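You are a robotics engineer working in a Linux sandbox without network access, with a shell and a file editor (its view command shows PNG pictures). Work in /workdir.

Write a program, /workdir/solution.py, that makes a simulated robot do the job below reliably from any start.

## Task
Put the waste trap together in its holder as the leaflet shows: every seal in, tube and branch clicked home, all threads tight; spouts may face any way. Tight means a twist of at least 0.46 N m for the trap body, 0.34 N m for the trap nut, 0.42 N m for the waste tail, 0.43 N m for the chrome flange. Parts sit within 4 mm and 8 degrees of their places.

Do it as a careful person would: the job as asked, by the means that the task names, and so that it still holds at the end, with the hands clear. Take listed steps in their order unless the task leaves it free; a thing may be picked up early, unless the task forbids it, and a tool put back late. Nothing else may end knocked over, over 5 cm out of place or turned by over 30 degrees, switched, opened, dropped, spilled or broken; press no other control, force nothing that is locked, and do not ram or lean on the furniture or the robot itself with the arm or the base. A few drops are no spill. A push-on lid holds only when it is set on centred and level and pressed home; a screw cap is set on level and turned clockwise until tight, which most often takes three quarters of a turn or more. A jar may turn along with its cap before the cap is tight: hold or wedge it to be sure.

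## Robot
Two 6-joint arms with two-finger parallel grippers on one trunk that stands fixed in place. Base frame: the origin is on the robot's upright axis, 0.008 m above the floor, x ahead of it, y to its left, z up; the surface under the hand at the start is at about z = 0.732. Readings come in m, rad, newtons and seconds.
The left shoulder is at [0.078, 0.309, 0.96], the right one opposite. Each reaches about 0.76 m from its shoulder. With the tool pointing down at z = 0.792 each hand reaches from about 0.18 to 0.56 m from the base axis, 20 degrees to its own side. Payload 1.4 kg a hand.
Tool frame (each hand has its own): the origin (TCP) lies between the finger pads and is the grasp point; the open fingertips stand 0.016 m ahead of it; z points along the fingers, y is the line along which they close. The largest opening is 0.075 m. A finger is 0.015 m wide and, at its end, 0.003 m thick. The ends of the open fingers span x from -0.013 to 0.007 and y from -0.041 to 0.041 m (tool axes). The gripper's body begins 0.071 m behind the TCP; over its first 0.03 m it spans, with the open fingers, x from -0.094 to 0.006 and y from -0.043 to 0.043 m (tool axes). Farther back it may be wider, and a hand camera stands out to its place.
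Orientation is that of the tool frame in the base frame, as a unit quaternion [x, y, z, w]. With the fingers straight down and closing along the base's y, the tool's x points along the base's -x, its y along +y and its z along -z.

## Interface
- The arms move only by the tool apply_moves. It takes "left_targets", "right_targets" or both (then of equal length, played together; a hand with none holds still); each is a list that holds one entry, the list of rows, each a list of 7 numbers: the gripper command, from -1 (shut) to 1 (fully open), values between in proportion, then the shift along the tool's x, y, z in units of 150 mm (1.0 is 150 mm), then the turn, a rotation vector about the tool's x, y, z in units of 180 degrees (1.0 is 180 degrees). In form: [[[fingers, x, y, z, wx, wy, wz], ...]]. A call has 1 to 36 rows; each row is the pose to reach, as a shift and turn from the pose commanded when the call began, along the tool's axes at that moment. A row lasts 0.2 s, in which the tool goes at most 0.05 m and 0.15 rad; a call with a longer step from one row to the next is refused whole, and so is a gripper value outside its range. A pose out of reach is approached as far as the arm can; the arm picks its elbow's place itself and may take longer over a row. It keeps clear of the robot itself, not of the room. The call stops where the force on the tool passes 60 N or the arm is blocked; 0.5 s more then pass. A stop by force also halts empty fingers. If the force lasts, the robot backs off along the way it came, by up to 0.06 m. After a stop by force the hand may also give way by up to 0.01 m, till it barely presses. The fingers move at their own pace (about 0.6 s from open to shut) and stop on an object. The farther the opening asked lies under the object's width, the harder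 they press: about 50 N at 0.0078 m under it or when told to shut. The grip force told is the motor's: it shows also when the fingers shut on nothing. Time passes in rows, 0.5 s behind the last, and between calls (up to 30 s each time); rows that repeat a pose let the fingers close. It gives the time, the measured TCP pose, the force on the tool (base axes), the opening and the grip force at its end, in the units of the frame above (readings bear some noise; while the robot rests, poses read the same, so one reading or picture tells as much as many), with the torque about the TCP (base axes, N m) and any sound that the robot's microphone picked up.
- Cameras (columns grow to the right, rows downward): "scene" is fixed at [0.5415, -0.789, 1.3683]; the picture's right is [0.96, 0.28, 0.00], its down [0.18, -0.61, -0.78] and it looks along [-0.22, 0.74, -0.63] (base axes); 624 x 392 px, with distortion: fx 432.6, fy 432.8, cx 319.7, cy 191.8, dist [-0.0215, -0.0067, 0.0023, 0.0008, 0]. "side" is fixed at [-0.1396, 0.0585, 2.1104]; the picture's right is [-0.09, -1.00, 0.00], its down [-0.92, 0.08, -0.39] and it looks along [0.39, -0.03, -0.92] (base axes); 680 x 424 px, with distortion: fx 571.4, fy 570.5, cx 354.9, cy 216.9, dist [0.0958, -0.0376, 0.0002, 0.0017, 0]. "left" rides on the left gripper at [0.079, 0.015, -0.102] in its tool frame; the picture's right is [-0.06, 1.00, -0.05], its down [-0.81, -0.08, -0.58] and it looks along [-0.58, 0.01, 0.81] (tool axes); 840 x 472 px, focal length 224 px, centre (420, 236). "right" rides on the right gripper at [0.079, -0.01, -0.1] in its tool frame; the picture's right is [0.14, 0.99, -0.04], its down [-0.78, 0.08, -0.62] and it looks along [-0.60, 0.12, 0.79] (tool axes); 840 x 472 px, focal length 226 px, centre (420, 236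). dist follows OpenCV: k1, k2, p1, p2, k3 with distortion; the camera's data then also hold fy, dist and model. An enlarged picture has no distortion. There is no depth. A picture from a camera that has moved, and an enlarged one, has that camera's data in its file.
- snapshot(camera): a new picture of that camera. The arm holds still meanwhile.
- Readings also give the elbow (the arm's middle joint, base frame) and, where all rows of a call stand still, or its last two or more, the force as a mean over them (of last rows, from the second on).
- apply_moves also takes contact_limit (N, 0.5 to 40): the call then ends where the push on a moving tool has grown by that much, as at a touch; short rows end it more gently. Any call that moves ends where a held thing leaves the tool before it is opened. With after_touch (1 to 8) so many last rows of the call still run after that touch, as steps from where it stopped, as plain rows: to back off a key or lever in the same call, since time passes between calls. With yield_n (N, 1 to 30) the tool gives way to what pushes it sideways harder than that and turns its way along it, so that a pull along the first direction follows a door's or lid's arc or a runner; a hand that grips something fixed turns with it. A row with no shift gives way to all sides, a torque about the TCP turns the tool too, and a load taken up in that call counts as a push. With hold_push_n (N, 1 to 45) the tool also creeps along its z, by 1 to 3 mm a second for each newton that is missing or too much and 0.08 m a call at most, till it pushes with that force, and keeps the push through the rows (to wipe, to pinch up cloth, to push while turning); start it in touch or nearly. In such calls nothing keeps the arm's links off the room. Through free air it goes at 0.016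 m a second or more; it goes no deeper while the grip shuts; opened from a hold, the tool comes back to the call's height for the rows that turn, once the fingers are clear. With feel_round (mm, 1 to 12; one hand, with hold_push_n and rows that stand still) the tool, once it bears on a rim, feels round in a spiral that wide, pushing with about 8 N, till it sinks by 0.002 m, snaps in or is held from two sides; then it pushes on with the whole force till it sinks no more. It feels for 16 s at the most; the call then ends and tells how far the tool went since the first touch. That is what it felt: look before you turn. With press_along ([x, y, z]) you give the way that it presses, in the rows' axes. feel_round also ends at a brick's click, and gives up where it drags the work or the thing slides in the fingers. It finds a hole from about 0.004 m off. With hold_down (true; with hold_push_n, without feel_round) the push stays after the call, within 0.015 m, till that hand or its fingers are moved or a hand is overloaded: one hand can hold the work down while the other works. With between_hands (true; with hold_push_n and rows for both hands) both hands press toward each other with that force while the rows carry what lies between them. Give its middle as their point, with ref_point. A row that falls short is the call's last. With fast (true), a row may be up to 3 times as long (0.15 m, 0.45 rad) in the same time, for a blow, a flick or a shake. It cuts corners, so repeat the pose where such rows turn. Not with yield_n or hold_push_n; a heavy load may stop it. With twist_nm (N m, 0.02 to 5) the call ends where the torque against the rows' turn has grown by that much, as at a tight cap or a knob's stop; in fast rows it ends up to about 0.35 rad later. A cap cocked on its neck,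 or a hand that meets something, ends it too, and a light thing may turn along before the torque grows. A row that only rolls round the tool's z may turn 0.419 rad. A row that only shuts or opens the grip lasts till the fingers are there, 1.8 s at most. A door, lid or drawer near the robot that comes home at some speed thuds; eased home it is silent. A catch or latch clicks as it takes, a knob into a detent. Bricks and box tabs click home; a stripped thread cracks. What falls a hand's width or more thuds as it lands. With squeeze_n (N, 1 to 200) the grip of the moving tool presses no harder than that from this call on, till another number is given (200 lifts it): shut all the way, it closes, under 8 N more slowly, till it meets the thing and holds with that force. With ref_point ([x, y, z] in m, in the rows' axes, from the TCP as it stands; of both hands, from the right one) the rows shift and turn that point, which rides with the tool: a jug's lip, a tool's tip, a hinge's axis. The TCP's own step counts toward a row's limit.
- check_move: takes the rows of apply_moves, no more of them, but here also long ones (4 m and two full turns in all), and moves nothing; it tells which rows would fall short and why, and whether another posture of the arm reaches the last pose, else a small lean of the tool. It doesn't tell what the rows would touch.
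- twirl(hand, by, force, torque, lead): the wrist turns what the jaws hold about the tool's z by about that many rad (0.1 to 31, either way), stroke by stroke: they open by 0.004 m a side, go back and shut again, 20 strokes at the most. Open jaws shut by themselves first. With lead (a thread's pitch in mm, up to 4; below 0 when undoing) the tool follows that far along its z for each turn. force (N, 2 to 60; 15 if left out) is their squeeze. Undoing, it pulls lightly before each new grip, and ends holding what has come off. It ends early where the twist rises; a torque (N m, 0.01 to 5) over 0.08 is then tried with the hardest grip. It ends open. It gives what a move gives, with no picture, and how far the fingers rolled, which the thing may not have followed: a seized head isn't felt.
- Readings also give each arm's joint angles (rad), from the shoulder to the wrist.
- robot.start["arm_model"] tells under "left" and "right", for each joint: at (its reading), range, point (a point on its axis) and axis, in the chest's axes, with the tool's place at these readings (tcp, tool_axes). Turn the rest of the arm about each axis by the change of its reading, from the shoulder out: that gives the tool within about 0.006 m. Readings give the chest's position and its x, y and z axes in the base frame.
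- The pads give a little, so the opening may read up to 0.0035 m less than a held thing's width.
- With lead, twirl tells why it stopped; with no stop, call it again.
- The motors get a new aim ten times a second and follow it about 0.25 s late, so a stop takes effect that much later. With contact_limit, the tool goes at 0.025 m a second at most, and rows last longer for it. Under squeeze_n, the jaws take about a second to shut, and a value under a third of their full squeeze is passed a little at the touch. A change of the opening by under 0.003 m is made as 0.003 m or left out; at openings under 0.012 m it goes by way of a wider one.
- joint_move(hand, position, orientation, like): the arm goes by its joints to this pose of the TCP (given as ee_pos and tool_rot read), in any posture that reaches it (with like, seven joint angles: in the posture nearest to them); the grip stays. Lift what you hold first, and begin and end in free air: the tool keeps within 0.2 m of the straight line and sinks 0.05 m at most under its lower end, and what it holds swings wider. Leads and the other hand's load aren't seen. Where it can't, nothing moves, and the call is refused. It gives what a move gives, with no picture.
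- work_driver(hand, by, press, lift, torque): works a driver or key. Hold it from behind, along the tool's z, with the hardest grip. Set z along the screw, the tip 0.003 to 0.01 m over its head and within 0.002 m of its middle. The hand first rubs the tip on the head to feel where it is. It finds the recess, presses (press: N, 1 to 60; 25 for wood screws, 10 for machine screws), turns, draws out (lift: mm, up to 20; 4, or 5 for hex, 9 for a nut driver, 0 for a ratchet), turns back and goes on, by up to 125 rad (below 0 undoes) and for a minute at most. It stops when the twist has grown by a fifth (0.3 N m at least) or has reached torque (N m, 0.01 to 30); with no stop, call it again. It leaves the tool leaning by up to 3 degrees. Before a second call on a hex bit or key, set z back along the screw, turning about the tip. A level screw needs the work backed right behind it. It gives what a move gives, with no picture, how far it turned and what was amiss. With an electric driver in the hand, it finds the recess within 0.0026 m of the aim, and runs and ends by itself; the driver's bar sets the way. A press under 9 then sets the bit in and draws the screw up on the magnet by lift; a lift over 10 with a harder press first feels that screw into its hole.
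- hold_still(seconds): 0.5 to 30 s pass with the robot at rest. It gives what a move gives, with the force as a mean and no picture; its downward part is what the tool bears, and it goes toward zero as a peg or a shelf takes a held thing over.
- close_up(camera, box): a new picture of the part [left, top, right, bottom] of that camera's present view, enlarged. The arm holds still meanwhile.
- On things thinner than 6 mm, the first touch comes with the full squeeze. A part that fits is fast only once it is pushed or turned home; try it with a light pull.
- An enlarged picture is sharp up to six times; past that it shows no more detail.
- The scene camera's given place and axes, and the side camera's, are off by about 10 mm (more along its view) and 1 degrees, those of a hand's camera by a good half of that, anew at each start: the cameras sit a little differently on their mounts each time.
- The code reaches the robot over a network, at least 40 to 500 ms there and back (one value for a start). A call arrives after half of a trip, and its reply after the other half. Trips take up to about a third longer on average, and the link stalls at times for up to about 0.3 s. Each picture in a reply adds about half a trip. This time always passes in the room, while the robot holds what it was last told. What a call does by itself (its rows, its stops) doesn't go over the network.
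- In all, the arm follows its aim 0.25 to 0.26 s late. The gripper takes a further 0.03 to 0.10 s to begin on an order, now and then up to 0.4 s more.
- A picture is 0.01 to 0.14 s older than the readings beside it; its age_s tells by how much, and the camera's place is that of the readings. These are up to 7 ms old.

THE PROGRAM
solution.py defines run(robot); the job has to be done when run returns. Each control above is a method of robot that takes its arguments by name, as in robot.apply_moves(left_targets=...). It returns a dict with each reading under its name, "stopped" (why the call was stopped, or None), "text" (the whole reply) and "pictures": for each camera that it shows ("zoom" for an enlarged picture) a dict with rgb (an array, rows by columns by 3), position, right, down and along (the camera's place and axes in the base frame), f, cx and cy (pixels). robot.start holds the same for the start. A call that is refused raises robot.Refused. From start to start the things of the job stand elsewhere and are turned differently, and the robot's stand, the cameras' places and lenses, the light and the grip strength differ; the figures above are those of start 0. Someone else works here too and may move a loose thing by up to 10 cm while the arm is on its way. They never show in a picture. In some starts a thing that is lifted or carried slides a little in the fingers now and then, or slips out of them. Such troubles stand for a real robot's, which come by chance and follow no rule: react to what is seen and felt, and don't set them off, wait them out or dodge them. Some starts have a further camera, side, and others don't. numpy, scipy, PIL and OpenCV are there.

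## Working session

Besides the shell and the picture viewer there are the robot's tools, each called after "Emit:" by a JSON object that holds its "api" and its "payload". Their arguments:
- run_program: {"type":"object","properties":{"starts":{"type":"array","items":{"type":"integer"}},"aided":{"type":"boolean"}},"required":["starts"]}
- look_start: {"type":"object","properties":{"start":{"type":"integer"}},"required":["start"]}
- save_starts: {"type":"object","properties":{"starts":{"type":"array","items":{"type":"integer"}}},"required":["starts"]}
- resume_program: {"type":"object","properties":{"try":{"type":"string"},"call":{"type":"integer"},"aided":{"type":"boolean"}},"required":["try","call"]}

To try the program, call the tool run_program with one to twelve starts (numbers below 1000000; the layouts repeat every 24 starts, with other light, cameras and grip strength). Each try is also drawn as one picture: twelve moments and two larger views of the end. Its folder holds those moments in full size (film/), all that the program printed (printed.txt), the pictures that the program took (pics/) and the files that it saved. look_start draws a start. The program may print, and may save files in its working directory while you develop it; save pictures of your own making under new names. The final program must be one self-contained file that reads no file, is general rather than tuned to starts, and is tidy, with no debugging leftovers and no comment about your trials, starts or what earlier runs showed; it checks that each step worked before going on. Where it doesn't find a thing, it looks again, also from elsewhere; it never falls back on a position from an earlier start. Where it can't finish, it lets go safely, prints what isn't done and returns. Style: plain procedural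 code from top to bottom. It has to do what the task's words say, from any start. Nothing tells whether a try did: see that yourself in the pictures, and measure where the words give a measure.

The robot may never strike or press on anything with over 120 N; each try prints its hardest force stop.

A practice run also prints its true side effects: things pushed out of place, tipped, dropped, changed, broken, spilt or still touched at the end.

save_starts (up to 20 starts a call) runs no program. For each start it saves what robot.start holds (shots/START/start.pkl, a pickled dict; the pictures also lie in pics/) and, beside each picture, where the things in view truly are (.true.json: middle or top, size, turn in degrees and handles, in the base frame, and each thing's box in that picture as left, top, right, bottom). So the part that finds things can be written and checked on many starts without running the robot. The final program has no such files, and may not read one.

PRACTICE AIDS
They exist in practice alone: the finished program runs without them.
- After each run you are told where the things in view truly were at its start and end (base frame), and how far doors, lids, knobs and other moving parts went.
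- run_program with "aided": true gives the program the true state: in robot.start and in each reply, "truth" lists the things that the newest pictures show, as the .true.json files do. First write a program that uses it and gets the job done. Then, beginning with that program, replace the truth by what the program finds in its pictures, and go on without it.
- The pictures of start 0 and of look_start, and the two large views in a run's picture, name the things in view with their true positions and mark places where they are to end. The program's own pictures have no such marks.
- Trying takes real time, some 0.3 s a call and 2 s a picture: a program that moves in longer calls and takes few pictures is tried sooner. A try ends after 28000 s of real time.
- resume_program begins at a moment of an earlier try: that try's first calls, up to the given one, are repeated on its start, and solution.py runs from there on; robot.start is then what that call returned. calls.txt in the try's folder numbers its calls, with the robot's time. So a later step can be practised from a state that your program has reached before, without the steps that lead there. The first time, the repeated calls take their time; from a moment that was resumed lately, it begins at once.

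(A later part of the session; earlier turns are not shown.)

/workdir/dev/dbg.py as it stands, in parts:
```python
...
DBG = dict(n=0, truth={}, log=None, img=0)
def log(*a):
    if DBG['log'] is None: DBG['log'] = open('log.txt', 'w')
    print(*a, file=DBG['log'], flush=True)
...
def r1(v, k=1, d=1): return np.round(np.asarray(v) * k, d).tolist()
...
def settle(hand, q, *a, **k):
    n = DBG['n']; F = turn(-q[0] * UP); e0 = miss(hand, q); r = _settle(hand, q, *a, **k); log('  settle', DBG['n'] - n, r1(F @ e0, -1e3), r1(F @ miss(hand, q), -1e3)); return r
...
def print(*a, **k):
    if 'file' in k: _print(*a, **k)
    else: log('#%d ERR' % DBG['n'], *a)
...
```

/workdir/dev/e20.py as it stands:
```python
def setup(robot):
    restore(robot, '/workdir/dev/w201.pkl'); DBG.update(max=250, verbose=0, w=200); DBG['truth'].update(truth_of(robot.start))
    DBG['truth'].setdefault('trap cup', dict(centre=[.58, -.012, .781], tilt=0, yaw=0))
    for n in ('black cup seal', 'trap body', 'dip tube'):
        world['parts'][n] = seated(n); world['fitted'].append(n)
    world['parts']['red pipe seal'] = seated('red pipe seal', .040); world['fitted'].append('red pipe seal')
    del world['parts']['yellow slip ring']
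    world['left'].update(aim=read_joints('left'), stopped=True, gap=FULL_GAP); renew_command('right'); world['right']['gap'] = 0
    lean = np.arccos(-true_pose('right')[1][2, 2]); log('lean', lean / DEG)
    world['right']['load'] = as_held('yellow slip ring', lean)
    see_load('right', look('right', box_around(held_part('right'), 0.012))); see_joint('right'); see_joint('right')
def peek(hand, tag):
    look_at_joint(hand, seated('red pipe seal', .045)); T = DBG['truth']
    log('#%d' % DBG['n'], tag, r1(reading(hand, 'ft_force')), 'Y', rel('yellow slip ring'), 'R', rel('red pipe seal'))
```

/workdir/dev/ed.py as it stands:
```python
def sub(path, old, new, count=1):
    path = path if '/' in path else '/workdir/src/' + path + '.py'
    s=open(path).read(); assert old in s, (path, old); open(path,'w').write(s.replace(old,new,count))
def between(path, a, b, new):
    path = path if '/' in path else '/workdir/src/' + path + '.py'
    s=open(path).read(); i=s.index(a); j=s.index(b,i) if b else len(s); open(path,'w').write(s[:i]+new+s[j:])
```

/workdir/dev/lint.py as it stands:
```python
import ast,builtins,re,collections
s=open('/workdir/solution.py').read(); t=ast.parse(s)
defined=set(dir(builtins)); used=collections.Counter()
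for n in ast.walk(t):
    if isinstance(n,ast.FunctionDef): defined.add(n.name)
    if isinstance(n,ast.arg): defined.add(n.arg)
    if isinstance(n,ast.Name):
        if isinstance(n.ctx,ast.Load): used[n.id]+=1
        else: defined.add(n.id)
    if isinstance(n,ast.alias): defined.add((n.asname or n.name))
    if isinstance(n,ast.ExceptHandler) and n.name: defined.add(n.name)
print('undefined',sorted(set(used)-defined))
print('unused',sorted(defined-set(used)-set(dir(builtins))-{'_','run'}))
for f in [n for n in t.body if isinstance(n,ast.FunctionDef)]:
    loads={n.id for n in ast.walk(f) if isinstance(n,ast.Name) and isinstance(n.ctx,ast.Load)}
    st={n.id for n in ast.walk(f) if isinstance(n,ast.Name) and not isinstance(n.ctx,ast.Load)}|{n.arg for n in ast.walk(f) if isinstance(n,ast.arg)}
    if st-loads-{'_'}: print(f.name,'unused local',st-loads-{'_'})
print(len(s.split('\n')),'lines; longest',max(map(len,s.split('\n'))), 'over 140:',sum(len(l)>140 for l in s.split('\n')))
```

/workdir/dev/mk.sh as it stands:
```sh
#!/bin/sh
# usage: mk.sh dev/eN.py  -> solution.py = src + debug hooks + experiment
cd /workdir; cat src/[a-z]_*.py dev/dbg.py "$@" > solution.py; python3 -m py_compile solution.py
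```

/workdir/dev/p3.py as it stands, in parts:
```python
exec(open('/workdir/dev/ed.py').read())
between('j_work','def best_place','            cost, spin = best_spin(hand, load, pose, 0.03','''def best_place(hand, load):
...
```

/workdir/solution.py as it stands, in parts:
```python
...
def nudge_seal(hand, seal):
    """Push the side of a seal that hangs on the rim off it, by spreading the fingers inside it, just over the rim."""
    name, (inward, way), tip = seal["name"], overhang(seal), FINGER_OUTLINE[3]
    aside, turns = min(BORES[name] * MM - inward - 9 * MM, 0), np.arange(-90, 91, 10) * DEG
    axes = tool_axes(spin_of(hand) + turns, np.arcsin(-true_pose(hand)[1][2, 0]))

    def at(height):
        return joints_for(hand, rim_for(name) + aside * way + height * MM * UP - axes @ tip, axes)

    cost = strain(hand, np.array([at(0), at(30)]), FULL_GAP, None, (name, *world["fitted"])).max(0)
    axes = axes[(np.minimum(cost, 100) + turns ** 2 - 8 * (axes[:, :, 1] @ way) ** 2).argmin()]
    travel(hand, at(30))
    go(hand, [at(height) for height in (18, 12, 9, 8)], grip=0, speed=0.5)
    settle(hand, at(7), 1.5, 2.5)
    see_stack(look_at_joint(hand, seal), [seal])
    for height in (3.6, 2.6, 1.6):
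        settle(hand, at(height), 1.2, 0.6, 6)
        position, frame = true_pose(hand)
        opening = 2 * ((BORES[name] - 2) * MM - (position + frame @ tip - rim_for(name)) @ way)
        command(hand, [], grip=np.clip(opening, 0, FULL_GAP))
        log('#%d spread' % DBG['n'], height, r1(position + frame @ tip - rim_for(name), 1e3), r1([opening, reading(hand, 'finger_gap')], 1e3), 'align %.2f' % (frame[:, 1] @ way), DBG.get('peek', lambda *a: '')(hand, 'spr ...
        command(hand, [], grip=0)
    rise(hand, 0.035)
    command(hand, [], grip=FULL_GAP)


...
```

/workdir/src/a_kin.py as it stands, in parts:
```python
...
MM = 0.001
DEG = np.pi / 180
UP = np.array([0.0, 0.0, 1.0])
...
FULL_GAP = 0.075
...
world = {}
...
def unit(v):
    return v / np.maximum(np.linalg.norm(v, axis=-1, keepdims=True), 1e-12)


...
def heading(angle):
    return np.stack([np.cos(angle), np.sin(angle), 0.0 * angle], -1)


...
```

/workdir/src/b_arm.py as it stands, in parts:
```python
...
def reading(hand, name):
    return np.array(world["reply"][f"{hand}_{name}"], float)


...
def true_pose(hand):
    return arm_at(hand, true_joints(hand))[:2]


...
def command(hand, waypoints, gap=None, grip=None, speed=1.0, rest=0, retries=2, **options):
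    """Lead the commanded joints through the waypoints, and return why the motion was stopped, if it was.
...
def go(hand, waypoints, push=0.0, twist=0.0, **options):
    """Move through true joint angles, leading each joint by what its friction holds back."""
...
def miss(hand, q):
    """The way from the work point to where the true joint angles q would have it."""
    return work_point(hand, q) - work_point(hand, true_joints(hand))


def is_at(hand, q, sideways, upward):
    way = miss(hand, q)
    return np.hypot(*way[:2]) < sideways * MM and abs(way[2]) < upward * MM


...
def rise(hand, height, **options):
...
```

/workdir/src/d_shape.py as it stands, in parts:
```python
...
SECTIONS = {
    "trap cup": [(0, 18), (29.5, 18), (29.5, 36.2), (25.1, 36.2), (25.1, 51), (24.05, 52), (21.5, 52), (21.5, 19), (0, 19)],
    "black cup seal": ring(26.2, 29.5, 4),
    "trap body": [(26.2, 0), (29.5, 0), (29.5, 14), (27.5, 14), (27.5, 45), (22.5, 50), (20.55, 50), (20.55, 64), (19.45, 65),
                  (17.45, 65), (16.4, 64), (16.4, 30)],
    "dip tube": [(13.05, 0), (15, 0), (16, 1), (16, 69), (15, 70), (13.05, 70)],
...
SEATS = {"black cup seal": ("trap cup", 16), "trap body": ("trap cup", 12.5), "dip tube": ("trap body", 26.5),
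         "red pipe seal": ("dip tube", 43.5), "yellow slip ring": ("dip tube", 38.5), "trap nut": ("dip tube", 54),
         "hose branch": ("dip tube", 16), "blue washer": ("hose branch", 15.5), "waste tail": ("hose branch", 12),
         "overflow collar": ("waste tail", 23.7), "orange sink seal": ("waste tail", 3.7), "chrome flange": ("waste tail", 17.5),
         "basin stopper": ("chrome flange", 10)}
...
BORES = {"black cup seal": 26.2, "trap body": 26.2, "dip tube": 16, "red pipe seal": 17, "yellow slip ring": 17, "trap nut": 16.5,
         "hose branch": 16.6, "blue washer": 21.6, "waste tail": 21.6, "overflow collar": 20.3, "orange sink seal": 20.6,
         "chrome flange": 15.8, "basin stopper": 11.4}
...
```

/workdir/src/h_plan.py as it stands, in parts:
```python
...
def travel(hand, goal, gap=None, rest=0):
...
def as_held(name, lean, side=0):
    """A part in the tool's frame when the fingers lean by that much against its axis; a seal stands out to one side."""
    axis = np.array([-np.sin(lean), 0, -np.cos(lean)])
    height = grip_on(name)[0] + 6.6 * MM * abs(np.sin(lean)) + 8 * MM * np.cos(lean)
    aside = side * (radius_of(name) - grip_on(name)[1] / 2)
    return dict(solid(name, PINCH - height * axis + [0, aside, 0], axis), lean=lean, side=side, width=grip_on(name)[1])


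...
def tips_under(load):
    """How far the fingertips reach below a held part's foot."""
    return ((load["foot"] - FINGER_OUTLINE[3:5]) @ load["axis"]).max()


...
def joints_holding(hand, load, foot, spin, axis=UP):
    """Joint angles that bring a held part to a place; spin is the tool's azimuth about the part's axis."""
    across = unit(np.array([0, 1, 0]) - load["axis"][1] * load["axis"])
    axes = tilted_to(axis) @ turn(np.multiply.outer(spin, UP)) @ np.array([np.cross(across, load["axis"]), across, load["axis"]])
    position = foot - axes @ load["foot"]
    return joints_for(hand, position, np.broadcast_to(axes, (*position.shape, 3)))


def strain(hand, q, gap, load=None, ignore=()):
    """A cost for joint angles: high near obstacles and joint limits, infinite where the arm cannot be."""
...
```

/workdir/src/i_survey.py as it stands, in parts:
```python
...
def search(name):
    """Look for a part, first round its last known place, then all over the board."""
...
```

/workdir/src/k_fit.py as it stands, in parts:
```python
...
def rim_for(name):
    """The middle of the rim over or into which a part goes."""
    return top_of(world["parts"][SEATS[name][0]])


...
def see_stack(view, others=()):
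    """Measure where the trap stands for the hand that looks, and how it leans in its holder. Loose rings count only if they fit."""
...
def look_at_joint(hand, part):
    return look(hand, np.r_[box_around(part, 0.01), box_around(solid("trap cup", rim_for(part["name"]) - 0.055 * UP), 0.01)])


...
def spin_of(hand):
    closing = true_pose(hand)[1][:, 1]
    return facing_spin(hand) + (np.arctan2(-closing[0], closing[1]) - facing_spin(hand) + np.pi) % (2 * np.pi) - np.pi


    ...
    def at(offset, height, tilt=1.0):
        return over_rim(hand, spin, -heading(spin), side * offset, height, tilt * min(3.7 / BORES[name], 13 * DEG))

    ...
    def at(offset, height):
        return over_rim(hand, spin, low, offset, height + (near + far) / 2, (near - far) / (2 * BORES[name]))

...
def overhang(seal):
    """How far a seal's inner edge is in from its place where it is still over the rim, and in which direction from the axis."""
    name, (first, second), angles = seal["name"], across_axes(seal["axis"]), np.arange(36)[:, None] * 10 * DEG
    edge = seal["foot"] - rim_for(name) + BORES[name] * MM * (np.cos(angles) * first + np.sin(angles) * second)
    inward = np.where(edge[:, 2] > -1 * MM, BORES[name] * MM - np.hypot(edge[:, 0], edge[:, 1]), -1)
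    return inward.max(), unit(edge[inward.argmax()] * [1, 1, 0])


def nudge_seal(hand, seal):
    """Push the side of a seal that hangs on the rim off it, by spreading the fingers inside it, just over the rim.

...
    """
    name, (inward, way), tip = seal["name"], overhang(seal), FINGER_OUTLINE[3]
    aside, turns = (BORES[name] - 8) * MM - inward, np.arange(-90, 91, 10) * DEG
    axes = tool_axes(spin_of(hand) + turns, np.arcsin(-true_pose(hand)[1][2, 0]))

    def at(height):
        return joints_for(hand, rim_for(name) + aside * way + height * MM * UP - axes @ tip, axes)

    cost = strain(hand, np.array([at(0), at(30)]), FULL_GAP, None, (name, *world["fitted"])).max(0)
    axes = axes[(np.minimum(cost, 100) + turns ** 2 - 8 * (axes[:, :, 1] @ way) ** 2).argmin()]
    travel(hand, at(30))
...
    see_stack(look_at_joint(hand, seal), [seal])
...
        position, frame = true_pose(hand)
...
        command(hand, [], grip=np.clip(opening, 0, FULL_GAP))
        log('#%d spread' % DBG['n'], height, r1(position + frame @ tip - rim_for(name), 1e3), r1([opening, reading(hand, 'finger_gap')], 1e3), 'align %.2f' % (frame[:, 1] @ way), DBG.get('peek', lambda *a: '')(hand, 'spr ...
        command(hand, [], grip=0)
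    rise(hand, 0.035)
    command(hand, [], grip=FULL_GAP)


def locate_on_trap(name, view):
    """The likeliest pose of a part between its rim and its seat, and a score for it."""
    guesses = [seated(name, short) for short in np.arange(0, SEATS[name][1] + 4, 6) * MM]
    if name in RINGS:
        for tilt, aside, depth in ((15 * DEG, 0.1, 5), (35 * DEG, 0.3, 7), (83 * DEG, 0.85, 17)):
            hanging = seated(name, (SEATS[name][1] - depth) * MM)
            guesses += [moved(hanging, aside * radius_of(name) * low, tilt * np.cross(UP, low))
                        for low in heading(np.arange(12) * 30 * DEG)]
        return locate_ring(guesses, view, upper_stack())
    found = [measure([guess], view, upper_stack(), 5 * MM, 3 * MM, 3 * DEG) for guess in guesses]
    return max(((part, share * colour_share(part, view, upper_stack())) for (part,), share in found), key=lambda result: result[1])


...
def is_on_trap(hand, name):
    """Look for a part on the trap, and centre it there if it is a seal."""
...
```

View /workdir/dev/a.png

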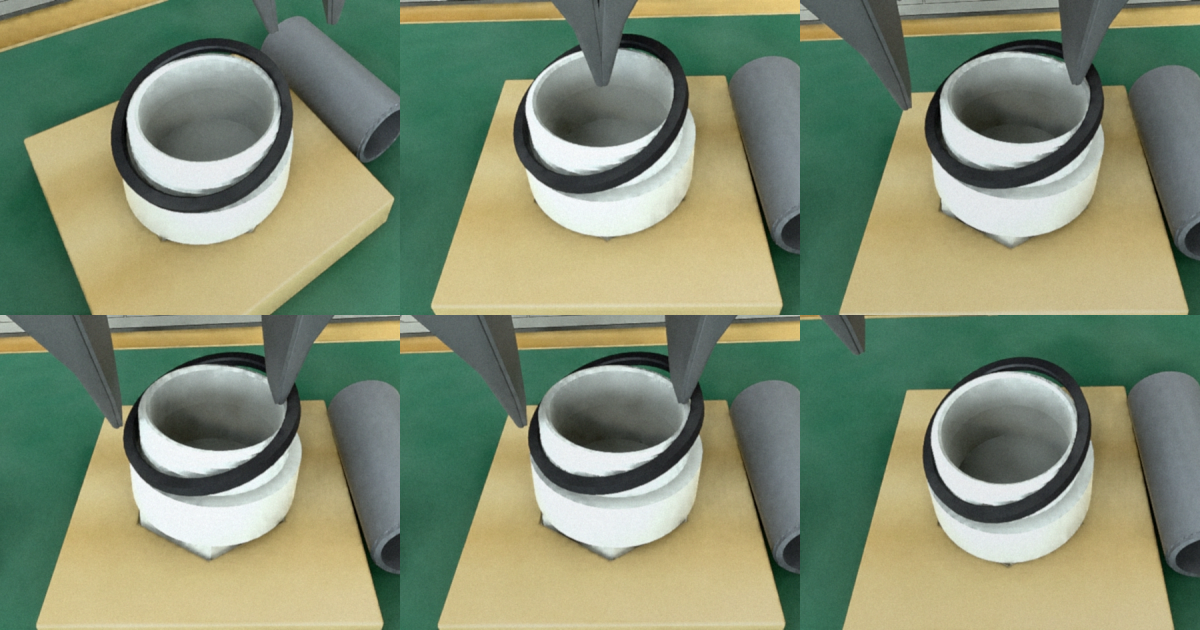

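```bash
cd /workdir; python3 - <<'EOF'
exec(open('/workdir/dev/ed.py').read())
sub('k_fit', '''    """Push the side of a seal that hangs on the rim off it, by spreading the fingers inside it, just over the rim."""
''', '''    """Push the side of a seal that hangs on the rim off it, by spreading the fingers inside it, just over the rim.

    They start close to that side, so that the idle finger stays over the bore and cannot catch the rim when it shuts.
    """
''')
sub('k_fit', 'aside, turns = min(BORES[name] * MM - inward - 9 * MM, 0), np', 'aside, turns = (BORES[name] - 8) * MM - inward, np')
sub('k_fit', 'for height in (3.6, 2.6, 1.6):\n        settle(hand, at(height), 1.2, 0.6, 6)', 'for height in (3.3, 2.0):\n        settle(hand, at(height), 1.5, 0.7, 6)')
sub('k_fit', '''        opening = 2 * ((BORES[name] - 2) * MM - (position + frame @ tip - rim_for(name)) @ way)
''', '''        opening = 2 * ((BORES[name] - 2.3) * MM - (position + frame @ tip - rim_for(name)) @ way) / max(abs(frame[:, 1] @ way), 0.7)
''')
sub('k_fit', '''    go(hand, [at(height) for height in (18, 12, 9, 8)], grip=0, speed=0.5)
    settle(hand, at(7), 1.5, 2.5)''', '''    go(hand, [at(height) for height in (20, 14, 11, 10)], grip=0, speed=0.5)
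    settle(hand, at(9), 1.5, 2.5)''')
EOF
python3 - <<'EOF'
import glob,re,collections
S=collections.defaultdict(lambda:[0,0]); rows=[]
for f in sorted(glob.glob('/workdir/runs/04[2356]_*/log.txt')):
    name=None
    for l in open(f):
        m=re.search(r'PICK (.*?) (left|right) lean (-?\d+)',l)
        if m: name=m[1]; lean=int(m[3])
        m=re.search(r'started\? (\d+) \[(.*?), (.*?)\] askew (\d+) T \[(.*?)\] t(\d+) ct\d+ T \[(.*?)\] t(\d+)',l)
        if m:
            ok=float(m[2])<8 and float(m[3])<-3.5 and int(m[4])<10
            S[name,int(m[1])][0]+=ok; S[name,int(m[1])][1]+=1
            if name=='yellow slip ring' and (not ok or int(m[1])>0): rows.append((f.split('/')[-2][:3]+'_'+f.split('start')[1][:-8],lean,m[1],ok,m[5],m[7],m[8]))
for k in sorted(S): print(k,S[k],end='; ')
print()
for r in rows[-60:]: print(*r,sep=' | ')
EOF
```

```text
('basin stopper', 0) [42, 42]; ('blue washer', 0) [40, 41]; ('blue washer', 1) [0, 1]; ('blue washer', 2) [1, 1]; ('chrome flange', 0) [39, 42]; ('chrome flange', 1) [0, 3]; ('chrome flange', 2) [1, 3]; ('chrome flange', 3) [1, 2]; ('chrome flange', 4) [1, 1]; ('dip tube', 0) [45, 46]; ('dip tube', 1) [1, 1]; ('hose branch', 0) [45, 45]; ('overflow collar', 0) [40, 42]; ('overflow collar', 1) [0, 2]; ('overflow collar', 2) [1, 2]; ('overflow collar', 3) [0, 1]; ('overflow collar', 4) [0, 1]; ('overflow collar', 5) [1, 1]; ('trap body', 0) [42, 47]; ('trap body', 1) [5, 5]; ('trap nut', 0) [46, 46]; ('waste tail', 0) [42, 42]; ('yellow slip ring', 0) [26, 54]; ('yellow slip ring', 1) [10, 28]; ('yellow slip ring', 2) [5, 18]; ('yellow slip ring', 3) [5, 13]; 
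043_77 | 35 | 2 | False | 1.0, -1.0, 0.0 | 1.0, 0.0, -7.0 | 7
043_77 | 35 | 3 | False | 3.0, -2.0, 0.0 | 0.0, 1.0, -7.0 | 6
043_87 | 30 | 0 | False | 4.0, -1.0, 0.0 | 0.0, 0.0, -7.0 | 9
043_87 | 30 | 1 | True | 1.0, -1.0, -4.0 | 0.0, 0.0, -11.0 | 6
043_89 | 30 | 0 | False | 1.0, 2.0, 0.0 | 0.0, -1.0, -8.0 | 15
043_89 | 30 | 1 | True | 1.0, 0.0, -5.0 | 0.0, -1.0, -12.0 | 8
045_121 | 35 | 0 | False | 0.0, 2.0, 2.0 | 0.0, 0.0, -5.0 | 7
045_121 | 35 | 1 | False | 2.0, 1.0, 0.0 | 0.0, -1.0, -7.0 | 6
045_121 | 35 | 2 | False | 1.0, 1.0, -1.0 | 0.0, 0.0, -8.0 | 6
045_121 | 35 | 3 | True | 1.0, 0.0, -4.0 | 0.0, -1.0, -10.0 | 6
045_124 | 30 | 0 | False | 1.0, -3.0, 0.0 | 0.0, 1.0, -7.0 | 14
045_124 | 30 | 1 | True | 0.0, 0.0, -11.0 | 0.0, 1.0, -19.0 | 9
045_132 | 25 | 0 | False | 2.0, -3.0, 0.0 | 0.0, 0.0, -8.0 | 18
045_132 | 25 | 1 | False | 1.0, -2.0, -1.0 | 0.0, 0.0, -9.0 | 16
045_132 | 25 | 2 | True | 0.0, 0.0, -6.0 | 0.0, 0.0, -15.0 | 11
045_133 | 40 | 0 | False | 3.0, 2.0, 0.0 | -1.0, 0.0, -6.0 | 9
045_133 | 40 | 1 | False | 4.0, 3.0, 0.0 | -1.0, 0.0, -6.0 | 9
045_133 | 40 | 2 | False | 4.0, 2.0, 0.0 | 0.0, 0.0, -7.0 | 9
045_133 | 40 | 3 | False | 5.0, 3.0, 0.0 | 0.0, 0.0, -7.0 | 9
045_134 | 40 | 0 | False | 4.0, 2.0, 0.0 | 0.0, 0.0, -7.0 | 9
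045_134 | 40 | 1 | False | 5.0, 3.0, 0.0 | 0.0, 0.0, -7.0 | 8
045_134 | 40 | 2 | False | 2.0, 1.0, -1.0 | 0.0, 0.0, -8.0 | 7
045_134 | 40 | 3 | True | 1.0, 0.0, -10.0 | -1.0, -1.0, -17.0 | 7
045_74 | 20 | 0 | False | -1.0, -2.0, 4.0 | 1.0, 2.0, -2.0 | 9
045_74 | 20 | 1 | False | 0.0, -3.0, 4.0 | 1.0, 2.0, -2.0 | 9
045_74 | 20 | 2 | False | 0.0, -2.0, 4.0 | 1.0, 2.0, -2.0 | 8
045_74 | 20 | 3 | False | -2.0, -2.0, 3.0 | 0.0, 1.0, -3.0 | 9
046_123 | 40 | 0 | False | 2.0, -1.0, 0.0 | 1.0, 1.0, -8.0 | 11
046_123 | 40 | 1 | False | 3.0, -1.0, 0.0 | 0.0, 1.0, -8.0 | 11
046_123 | 40 | 2 | False | 1.0, 0.0, 0.0 | 0.0, 1.0, -8.0 | 11
046_123 | 40 | 3 | True | 0.0, 0.0, -7.0 | 0.0, 1.0, -16.0 | 11
046_126 | 35 | 0 | False | 1.0, -3.0, 3.0 | 0.0, 1.0, -5.0 | 19
046_126 | 35 | 1 | False | -1.0, -2.0, 4.0 | -1.0, 1.0, -5.0 | 18
046_126 | 35 | 2 | False | 2.0, -2.0, 5.0 | -1.0, 1.0, -5.0 | 19
046_126 | 35 | 3 | False | 3.0, -1.0, 8.0 | 0.0, 1.0, -5.0 | 18
046_127 | 20 | 0 | False | 3.0, 0.0, 11.0 | 2.0, 0.0, -2.0 | 7
046_127 | 20 | 1 | False | 3.0, 2.0, 7.0 | 2.0, 0.0, -3.0 | 7
046_127 | 20 | 2 | True | 0.0, 0.0, 17.0 | 2.0, 0.0, -2.0 | 8
046_130 | 35 | 0 | False | 0.0, -2.0, 5.0 | 0.0, 2.0, -2.0 | 9
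046_130 | 35 | 1 | False | 1.0, -2.0, 7.0 | 0.0, 1.0, -2.0 | 9
046_130 | 35 | 2 | False | 0.0, -1.0, 4.0 | 0.0, 1.0, -3.0 | 10
046_130 | 35 | 3 | False | 2.0, -1.0, 8.0 | 0.0, 0.0, -3.0 | 11
046_138 | 35 | 0 | False | 1.0, 1.0, 0.0 | 0.0, -1.0, -8.0 | 11
046_138 | 35 | 1 | True | 0.0, 0.0, -7.0 | 0.0, 0.0, -14.0 | 10
046_139 | 40 | 0 | False | 2.0, 1.0, 5.0 | 1.0, -2.0, -3.0 | 10
046_139 | 40 | 1 | False | 0.0, 1.0, 5.0 | 0.0, -2.0, -3.0 | 10
046_139 | 40 | 2 | False | 2.0, 2.0, 5.0 | 0.0, -2.0, -3.0 | 10
046_139 | 40 | 3 | False | 4.0, 3.0, 5.0 | -1.0, -2.0, -3.0 | 10
046_139 | 40 | 0 | False | -1.0, 1.0, 0.0 | 0.0, 0.0, -5.0 | 1
046_139 | 40 | 1 | True | 1.0, 0.0, -10.0 | 0.0, 0.0, -16.0 | 1
046_140 | 30 | 0 | False | 2.0, -1.0, 4.0 | -1.0, 1.0, -7.0 | 8
046_140 | 30 | 1 | True | 0.0, 0.0, -8.0 | 0.0, 1.0, -16.0 | 9
046_142 | 35 | 0 | False | -2.0, -2.0, 3.0 | 0.0, 2.0, -4.0 | 18
046_142 | 35 | 1 | False | -2.0, -1.0, 5.0 | 0.0, 1.0, -5.0 | 17
046_142 | 35 | 2 | False | 2.0, -3.0, 7.0 | 0.0, 0.0, -5.0 | 17
046_142 | 35 | 3 | False | 0.0, -2.0, 6.0 | 0.0, 1.0, -5.0 | 17
046_142 | 30 | 0 | False | 0.0, -2.0, 3.0 | 0.0, 1.0, -5.0 | 16
046_142 | 30 | 1 | False | 0.0, -2.0, 3.0 | 0.0, 1.0, -5.0 | 16
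046_142 | 30 | 2 | False | -1.0, -3.0, 2.0 | -1.0, 1.0, -5.0 | 15
046_142 | 30 | 3 | False | -2.0, 1.0, -1.0 | 0.0, 0.0, -6.0 | 4
```

```bash
cd /workdir; sh dev/mk.sh dev/e20.py dev/e22.py
```

```text
(no output)
```

Emit:
{"api": "resume_program", "payload": {"try": "060_start212", "call": 88, "aided": true}}

```text
start 212: the program crashed; ended at 229 s after 21 calls; force stops 0; side effects: none; picture: runs/063_start212/film.png
truly, at the start (base frame, m): black cup seal middle [0.374, 0.252, 0.764], turned -78.0 degrees; red pipe seal middle [0.447, 0.368, 0.764], turned 130.0 degrees; yellow slip ring middle [0.446, -0.097, 0.764], turned -80.0 degrees; blue washer middle [0.561, -0.164, 0.764], turned -67.0 degrees; overflow collar middle [0.731, -0.073, 0.758], turned -149.0 degrees; orange sink seal middle [0.354, 0.35, 0.765], turned -78.0 degrees; basin stopper middle [0.27, 0.48, 0.767], turned -142.0 degrees; trap body middle [0.462, 0.026, 0.786], turned -44.0 degrees; dip tube middle [0.55, 0.083, 0.77], turned 103.0 degrees; trap nut middle [0.389, 0.014, 0.766], turned 10.0 degrees; hose branch middle [0.526, 0.493, 0.782], turned -145.0 degrees; waste tail middle [0.399, -0.156, 0.775], turned -48.0 degrees; chrome flange middle [0.471, 0.271, 0.768], turned 33.0 degrees; green work board middle [0.485, 0.148, 0.756], turned -78.0 degrees; trap cup middle [0.526, 0.156, 0.78], turned -78.0 degrees
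truly, at the end (base frame, m): black cup seal middle [0.528, 0.154, 0.805], turned -22.0 degrees; red pipe seal middle [0.447, 0.368, 0.764], turned 130.0 degrees; yellow slip ring middle [0.446, -0.097, 0.764], turned -80.0 degrees; blue washer middle [0.561, -0.164, 0.764], turned -67.0 degrees; overflow collar middle [0.731, -0.073, 0.758], turned -149.0 degrees; orange sink seal middle [0.354, 0.35, 0.765], turned -78.0 degrees; trap body middle [0.462, 0.026, 0.786], turned -44.0 degrees; dip tube middle [0.548, 0.092, 0.77], turned 103.0 degrees; trap nut middle [0.389, 0.014, 0.766], turned 10.0 degrees; hose branch middle [0.526, 0.493, 0.782], turned -145.0 degrees; waste tail middle [0.399, -0.156, 0.775], turned -48.0 degrees; chrome flange middle [0.471, 0.271, 0.768], turned 33.0 degrees; trap cup middle [0.528, 0.154, 0.783], turned -79.0 degrees; green work board middle [0.485, 0.148, 0.756], turned -78.0 degrees; leaflet middle [0.778, 0.208, 0.876], turned -78.0 degrees
Traceback (most recent call last):
  File "solution.py", line 2451, in run
    log(is_on_trap(hand, name), sits_well(world['parts'][name]), 't', world['reply']['time_s'] - robot.start['time_s'])
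        ~~~~~~~~~~^^^^^^^^^^^^
  File "solution.py", line 2143, in is_on_trap
    if not see_on_trap(hand, name):
           ~~~~~~~~~~~^^^^^^^^^^^^
  File "solution.py", line 2118, in see_on_trap
    see_stack(view, [] if name in RINGS else [seated(name)])
    ~~~~~~~~~^^^^^^^^^^^^^^^^^^^^^^^^^^^^^^^^^^^^^^^^^^^^^^^
  File "solution.py", line 1849, in see_stack
    raise RuntimeError("the trap does not stand as it did")
RuntimeError: the trap does not stand as it did
```

Emit:
{"api": "resume_program", "payload": {"try": "042_start63", "call": 320, "aided": true}}

```text
start 63: the program ran to its end; ended at 680 s after 57 calls; force stops 0; side effects: none; picture: runs/064_start63/film.png
truly, at the start (base frame, m): black cup seal middle [0.382, 0.159, 0.753], turned 64.0 degrees; red pipe seal middle [0.357, -0.193, 0.753], turned -77.0 degrees; yellow slip ring middle [0.483, 0.253, 0.753], turned -115.0 degrees; blue washer middle [0.448, -0.292, 0.753], turned -100.0 degrees; overflow collar middle [0.564, -0.247, 0.753], turned 73.0 degrees; orange sink seal middle [0.394, 0.259, 0.754], turned -101.0 degrees; basin stopper middle [0.613, 0.323, 0.757], turned -100.0 degrees; trap body middle [0.46, -0.151, 0.775], turned 29.0 degrees; dip tube middle [0.634, 0.257, 0.759], turned 135.0 degrees; trap nut middle [0.409, -0.08, 0.755], turned 114.0 degrees; hose branch middle [0.36, 0.386, 0.771], turned 147.0 degrees; waste tail middle [0.54, 0.338, 0.764], turned -21.0 degrees; chrome flange middle [0.323, -0.019, 0.757], turned -91.0 degrees; green work board middle [0.462, 0.029, 0.745], turned -94.0 degrees; trap cup middle [0.504, 0.027, 0.769], turned -94.0 degrees
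truly, at the end (base frame, m): black cup seal middle [0.504, 0.027, 0.781], turned 104.0 degrees; red pipe seal middle [0.505, 0.027, 0.888], turned -16.0 degrees; yellow slip ring middle [0.483, 0.253, 0.753], turned -115.0 degrees; blue washer middle [0.448, -0.292, 0.753], turned -100.0 degrees; overflow collar middle [0.564, -0.247, 0.753], turned 73.0 degrees; orange sink seal middle [0.394, 0.259, 0.754], turned -101.0 degrees; basin stopper middle [0.613, 0.323, 0.757], turned -100.0 degrees; trap body middle [0.495, 0.02, 0.815], turned -144.0 degrees; dip tube middle [0.504, 0.026, 0.856], turned 161.0 degrees; trap nut middle [0.409, -0.08, 0.755], turned 114.0 degrees; hose branch middle [0.36, 0.386, 0.771], turned 147.0 degrees; waste tail middle [0.54, 0.338, 0.764], turned -21.0 degrees; chrome flange middle [0.323, -0.019, 0.757], turned -91.0 degrees; trap cup middle [0.504, 0.026, 0.769], turned -94.0 degrees; green work board middle [0.462, 0.029, 0.745], turned -94.0 degrees; leaflet middle [0.761, 0.01, 0.865], turned -93.0 degrees
```

```bash
cd /workdir; for d in $(ls -d runs/0* | tail -2); do echo == $d; cut -c1-200 $d/log.txt | grep -v settle | tail -24; done
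```

```text
== runs/063_start212
left
  measure 2 trap cup moved [-1.3, -1.1, 0.4] tilt [-0.5, 1.1] share 0.40
#2 on trap black cup seal [1.2, -6.7] 19 0.6 oh 2.6 T [-1.0, 2.0, -7.0] t20 ct0
  measure 7 trap cup moved [1.0, 2.0, -0.0] tilt [-0.7, -0.2] share 0.46
#10 spread 3.3 [4.4, -15.0, 3.3] [16.9, 16.9] align -0.98 T [-1.0, 0.0, -6.0] t13 ct7
#16 spread 2.0 [6.3, -14.7, 2.1] [16.0, 16.1] align -0.98 T [0.0, 0.0, -6.0] t13 ct7
  measure 21 trap cup moved [0.0, -1.8, 7.9] tilt [-0.2, 0.2] share 0.26
== runs/064_start63
#253 on trap red pipe seal [2.0, -5.1] 35 0.73 oh 5.1 T [2.0, 2.0, -5.0] t35 ct0
#260 spread 3.3 [-2.1, -2.9, 2.9] [22.4, 22.0] align -1.00 T [0.0, 1.0, -5.0] t24 ct3
#266 spread 2.0 [-3.1, -2.4, 2.1] [21.9, 22.0] align -1.00 T [1.0, 0.0, -5.0] t22 ct2
#271 on trap red pipe seal [0.8, -6.0] 25 0.64 oh 2.2 T [1.0, 1.0, -5.0] t25 ct0
#280 spread 3.3 [-3.9, -5.0, 3.3] [16.8, 16.9] align -1.00 T [0.0, 1.0, -5.0] t22 ct2
#283 spread 2.0 [-4.3, -3.9, 1.8] [17.9, 18.0] align -1.00 T [0.0, 1.0, -5.0] t22 ct2
#288 on trap red pipe seal [0.7, -6.1] 24 0.73 oh 2.0 T [1.0, 1.0, -5.0] t24 ct0
#297 spread 3.3 [-4.7, -4.6, 3.3] [16.4, 15.8] align -1.00 T [-1.0, 1.0, -5.0] t22 ct2
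#303 spread 2.0 [-6.4, -4.0, 1.9] [14.4, 14.0] align -1.00 T [0.0, 1.0, -5.0] t22 ct2
#308 on trap red pipe seal [0.5, -5.9] 24 0.71 oh 1.9 T [1.0, 1.0, -5.0] t24 ct0
True True t 63.700000000000045
```

```bash
cd /workdir; python3 - <<'EOF'
exec(open('/workdir/dev/ed.py').read())
between('k_fit', 'def nudge_seal(hand, seal):', 'def locate_on_trap', '''def nudge_seal(hand, seal):
    """Free a seal that hangs on the rim by spreading the tilted fingers: one braces in the bore, the other pushes the seal off."""
    name, (inward, way) = seal["name"], overhang(seal)
    radii, heights = np.transpose(SECTIONS[SEATS[name][0]])
    span = BORES[name] + radii[heights > heights.max() - 2].min()
    hold = as_held(name, np.arcsin(-true_pose(hand)[1][2, 0]))
    offset = min(BORES[name] - span / 2, BORES[name] - 8 - inward / MM) * MM * way + tips_under(hold) * UP
    spin = spin_of(hand) + np.arange(-90, 91, 10) * DEG

    def at(height):
        return joints_holding(hand, hold, rim_for(name) + offset + height * MM * UP, spin, unit(UP - 6 / span * way))

    cost = np.minimum(strain(hand, np.array([at(0), at(30)]), span * MM, None, (name, *world["fitted"])).max(0), 100)
    spin = spin[(cost + (spin - spin_of(hand)) ** 2 + 8 * (heading(spin) @ way) ** 2).argmin()]
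    travel(hand, at(30))
    go(hand, [at(height) for height in (20, 14, 11, 10)], grip=0, speed=0.5)
    see_stack(look_at_joint(hand, seal), [seal])
    go(hand, [at(height) for height in (6, 4, 3)], speed=0.5)
    for height in (0.3, -0.9):
        settle(hand, at(height), 1.2, 0.7, 6)
        if is_at(hand, at(height), 2.5, 2):
            command(hand, [], grip=(span - 6) * MM)
            log('#%d spread' % DBG['n'], height, r1(miss(hand, at(height)), -1e3), r1([span - 6, reading(hand, 'finger_gap') / MM]), 'mis %.2f cost %.1f' % (heading(spin) @ way, cost.min()), DBG.get('peek', lambda *a: '')(hand, 'spread'))
            command(hand, [], grip=0)
    rise(hand, 0.035)
    command(hand, [], grip=FULL_GAP)


''')
sub('/workdir/dev/e22.py', "    log(is_on_trap(hand, name), sits", "    try: on = is_on_trap(hand, name)\n    except RuntimeError as e: on = e\n    log(on, sits")
EOF
sh dev/mk.sh dev/e20.py dev/e22.py
```

```text
(no output)
```

Emit:
{"api": "resume_program", "payload": {"try": "060_start212", "call": 88, "aided": true}}

```text
start 212: the program ran to its end; ended at 229 s after 20 calls; force stops 0; side effects: none; picture: runs/065_start212/film.png
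truly, at the start (base frame, m): black cup seal middle [0.374, 0.252, 0.764], turned -78.0 degrees; red pipe seal middle [0.447, 0.368, 0.764], turned 130.0 degrees; yellow slip ring middle [0.446, -0.097, 0.764], turned -80.0 degrees; blue washer middle [0.561, -0.164, 0.764], turned -67.0 degrees; overflow collar middle [0.731, -0.073, 0.758], turned -149.0 degrees; orange sink seal middle [0.354, 0.35, 0.765], turned -78.0 degrees; basin stopper middle [0.27, 0.48, 0.767], turned -142.0 degrees; trap body middle [0.462, 0.026, 0.786], turned -44.0 degrees; dip tube middle [0.55, 0.083, 0.77], turned 103.0 degrees; trap nut middle [0.389, 0.014, 0.766], turned 10.0 degrees; hose branch middle [0.526, 0.493, 0.782], turned -145.0 degrees; waste tail middle [0.399, -0.156, 0.775], turned -48.0 degrees; chrome flange middle [0.471, 0.271, 0.768], turned 33.0 degrees; green work board middle [0.485, 0.148, 0.756], turned -78.0 degrees; trap cup middle [0.526, 0.156, 0.78], turned -78.0 degrees
truly, at the end (base frame, m): black cup seal middle [0.526, 0.156, 0.801], turned -21.0 degrees; red pipe seal middle [0.447, 0.368, 0.764], turned 130.0 degrees; yellow slip ring middle [0.446, -0.097, 0.764], turned -80.0 degrees; blue washer middle [0.561, -0.164, 0.764], turned -67.0 degrees; overflow collar middle [0.731, -0.073, 0.758], turned -149.0 degrees; orange sink seal middle [0.354, 0.35, 0.765], turned -78.0 degrees; trap body middle [0.462, 0.026, 0.786], turned -44.0 degrees; dip tube middle [0.548, 0.092, 0.77], turned 103.0 degrees; trap nut middle [0.389, 0.014, 0.766], turned 10.0 degrees; hose branch middle [0.526, 0.493, 0.782], turned -145.0 degrees; waste tail middle [0.399, -0.156, 0.775], turned -48.0 degrees; chrome flange middle [0.471, 0.271, 0.768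], turned 33.0 degrees; trap cup middle [0.527, 0.156, 0.78], turned -80.0 degrees; green work board middle [0.485, 0.148, 0.756], turned -78.0 degrees; leaflet middle [0.778, 0.208, 0.876], turned -78.0 degrees
```

Emit:
{"api": "resume_program", "payload": {"try": "042_start63", "call": 320, "aided": true}}

```text
start 63: the program ran to its end; ended at 637 s after 19 calls; force stops 0; side effects: none; picture: runs/066_start63/film.png
truly, at the start (base frame, m): black cup seal middle [0.382, 0.159, 0.753], turned 64.0 degrees; red pipe seal middle [0.357, -0.193, 0.753], turned -77.0 degrees; yellow slip ring middle [0.483, 0.253, 0.753], turned -115.0 degrees; blue washer middle [0.448, -0.292, 0.753], turned -100.0 degrees; overflow collar middle [0.564, -0.247, 0.753], turned 73.0 degrees; orange sink seal middle [0.394, 0.259, 0.754], turned -101.0 degrees; basin stopper middle [0.613, 0.323, 0.757], turned -100.0 degrees; trap body middle [0.46, -0.151, 0.775], turned 29.0 degrees; dip tube middle [0.634, 0.257, 0.759], turned 135.0 degrees; trap nut middle [0.409, -0.08, 0.755], turned 114.0 degrees; hose branch middle [0.36, 0.386, 0.771], turned 147.0 degrees; waste tail middle [0.54, 0.338, 0.764], turned -21.0 degrees; chrome flange middle [0.323, -0.019, 0.757], turned -91.0 degrees; green work board middle [0.462, 0.029, 0.745], turned -94.0 degrees; trap cup middle [0.504, 0.027, 0.769], turned -94.0 degrees
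truly, at the end (base frame, m): black cup seal middle [0.504, 0.027, 0.781], turned 103.0 degrees; red pipe seal middle [0.504, 0.026, 0.888], turned -13.0 degrees; yellow slip ring middle [0.483, 0.253, 0.753], turned -115.0 degrees; blue washer middle [0.448, -0.292, 0.753], turned -100.0 degrees; overflow collar middle [0.564, -0.247, 0.753], turned 73.0 degrees; orange sink seal middle [0.394, 0.259, 0.754], turned -101.0 degrees; basin stopper middle [0.613, 0.323, 0.757], turned -100.0 degrees; trap body middle [0.495, 0.02, 0.815], turned -145.0 degrees; dip tube middle [0.504, 0.026, 0.856], turned 160.0 degrees; trap nut middle [0.409, -0.08, 0.755], turned 114.0 degrees; hose branch middle [0.36, 0.386, 0.771], turned 147.0 degrees; waste tail middle [0.54, 0.338, 0.764], turned -21.0 degrees; chrome flange middle [0.323, -0.019, 0.757], turned -91.0 degrees; trap cup middle [0.504, 0.026, 0.769], turned -95.0 degrees; green work board middle [0.462, 0.029, 0.745], turned -94.0 degrees; leaflet middle [0.761, 0.01, 0.865], turned -93.0 degrees
```

```bash
cd /workdir; for d in $(ls -d runs/0* | tail -2); do echo == $d; cut -c1-200 $d/log.txt | grep -v settle | tail -24; done
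```

```text
== runs/065_start212
left
  measure 2 trap cup moved [-1.3, -1.1, 0.3] tilt [-0.4, 1.2] share 0.40
#2 on trap black cup seal [1.2, -6.7] 19 0.59 oh 2.6 T [-1.0, 2.0, -7.0] t20 ct0
  measure 5 trap cup moved [1.0, 1.4, 0.0] tilt [0.8, 0.3] share 0.51
#10 spread 0.3 [-0.6, 0.4, 1.3] [41.7, 39.5] mis 0.02 cost 0.0 T [0.0, 0.0, -7.0] t18 ct1
#15 spread -0.9 [-0.7, 0.8, -0.1] [41.7, 39.0] mis 0.02 cost 0.0 T [0.0, 0.0, -6.0] t18 ct1
  measure 20 trap cup moved [0.2, -0.1, -0.2] tilt [0.9, 0.1] share 0.51
#20 on trap black cup seal [0.7, -7.0] 17 0.77 oh 0.7 T [-1.0, 0.0, -7.0] t17 ct0
True True t 21.600000000000023
== runs/066_start63
#253 on trap red pipe seal [2.0, -5.1] 35 0.71 oh 5.1 T [2.0, 2.0, -5.0] t35 ct0
#260 spread 0.3 [1.1, -0.6, 0.2] [24.0, 23.4] mis -0.08 cost 0.0 T [0.0, 0.0, -3.0] t13 ct0
#265 spread -0.9 [-0.2, -0.2, -0.1] [24.0, 23.8] mis -0.08 cost 0.0 T [0.0, -1.0, -5.0] t11 ct0
#270 on trap red pipe seal [0.7, -5.4] 10 0.66 oh -1000.0 T [0.0, 0.0, -5.0] t11 ct0
True True t 20.40000000000009
```

```bash
cd /workdir && cp -r src dev/src_bak_067 && sh dev/final.sh && grep -n DBG solution.py; wc solution.py; cat dev/final.sh; cat dev/mk.sh
```

```text
undefined []
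unused []
2316 lines; longest 140 over 140: 0
  2315  14871 115721 solution.py
#!/bin/sh
cd /workdir; cat dev/head.txt src/[a-z]_*.py | grep -vE "^\s*(log\(|dbg_views\()|# dev$" > solution.py; python3 -m py_compile solution.py; python3 dev/lint.py
#!/bin/sh
# usage: mk.sh dev/eN.py  -> solution.py = src + debug hooks + experiment
cd /workdir; cat src/[a-z]_*.py dev/dbg.py "$@" > solution.py; python3 -m py_compile solution.py
```

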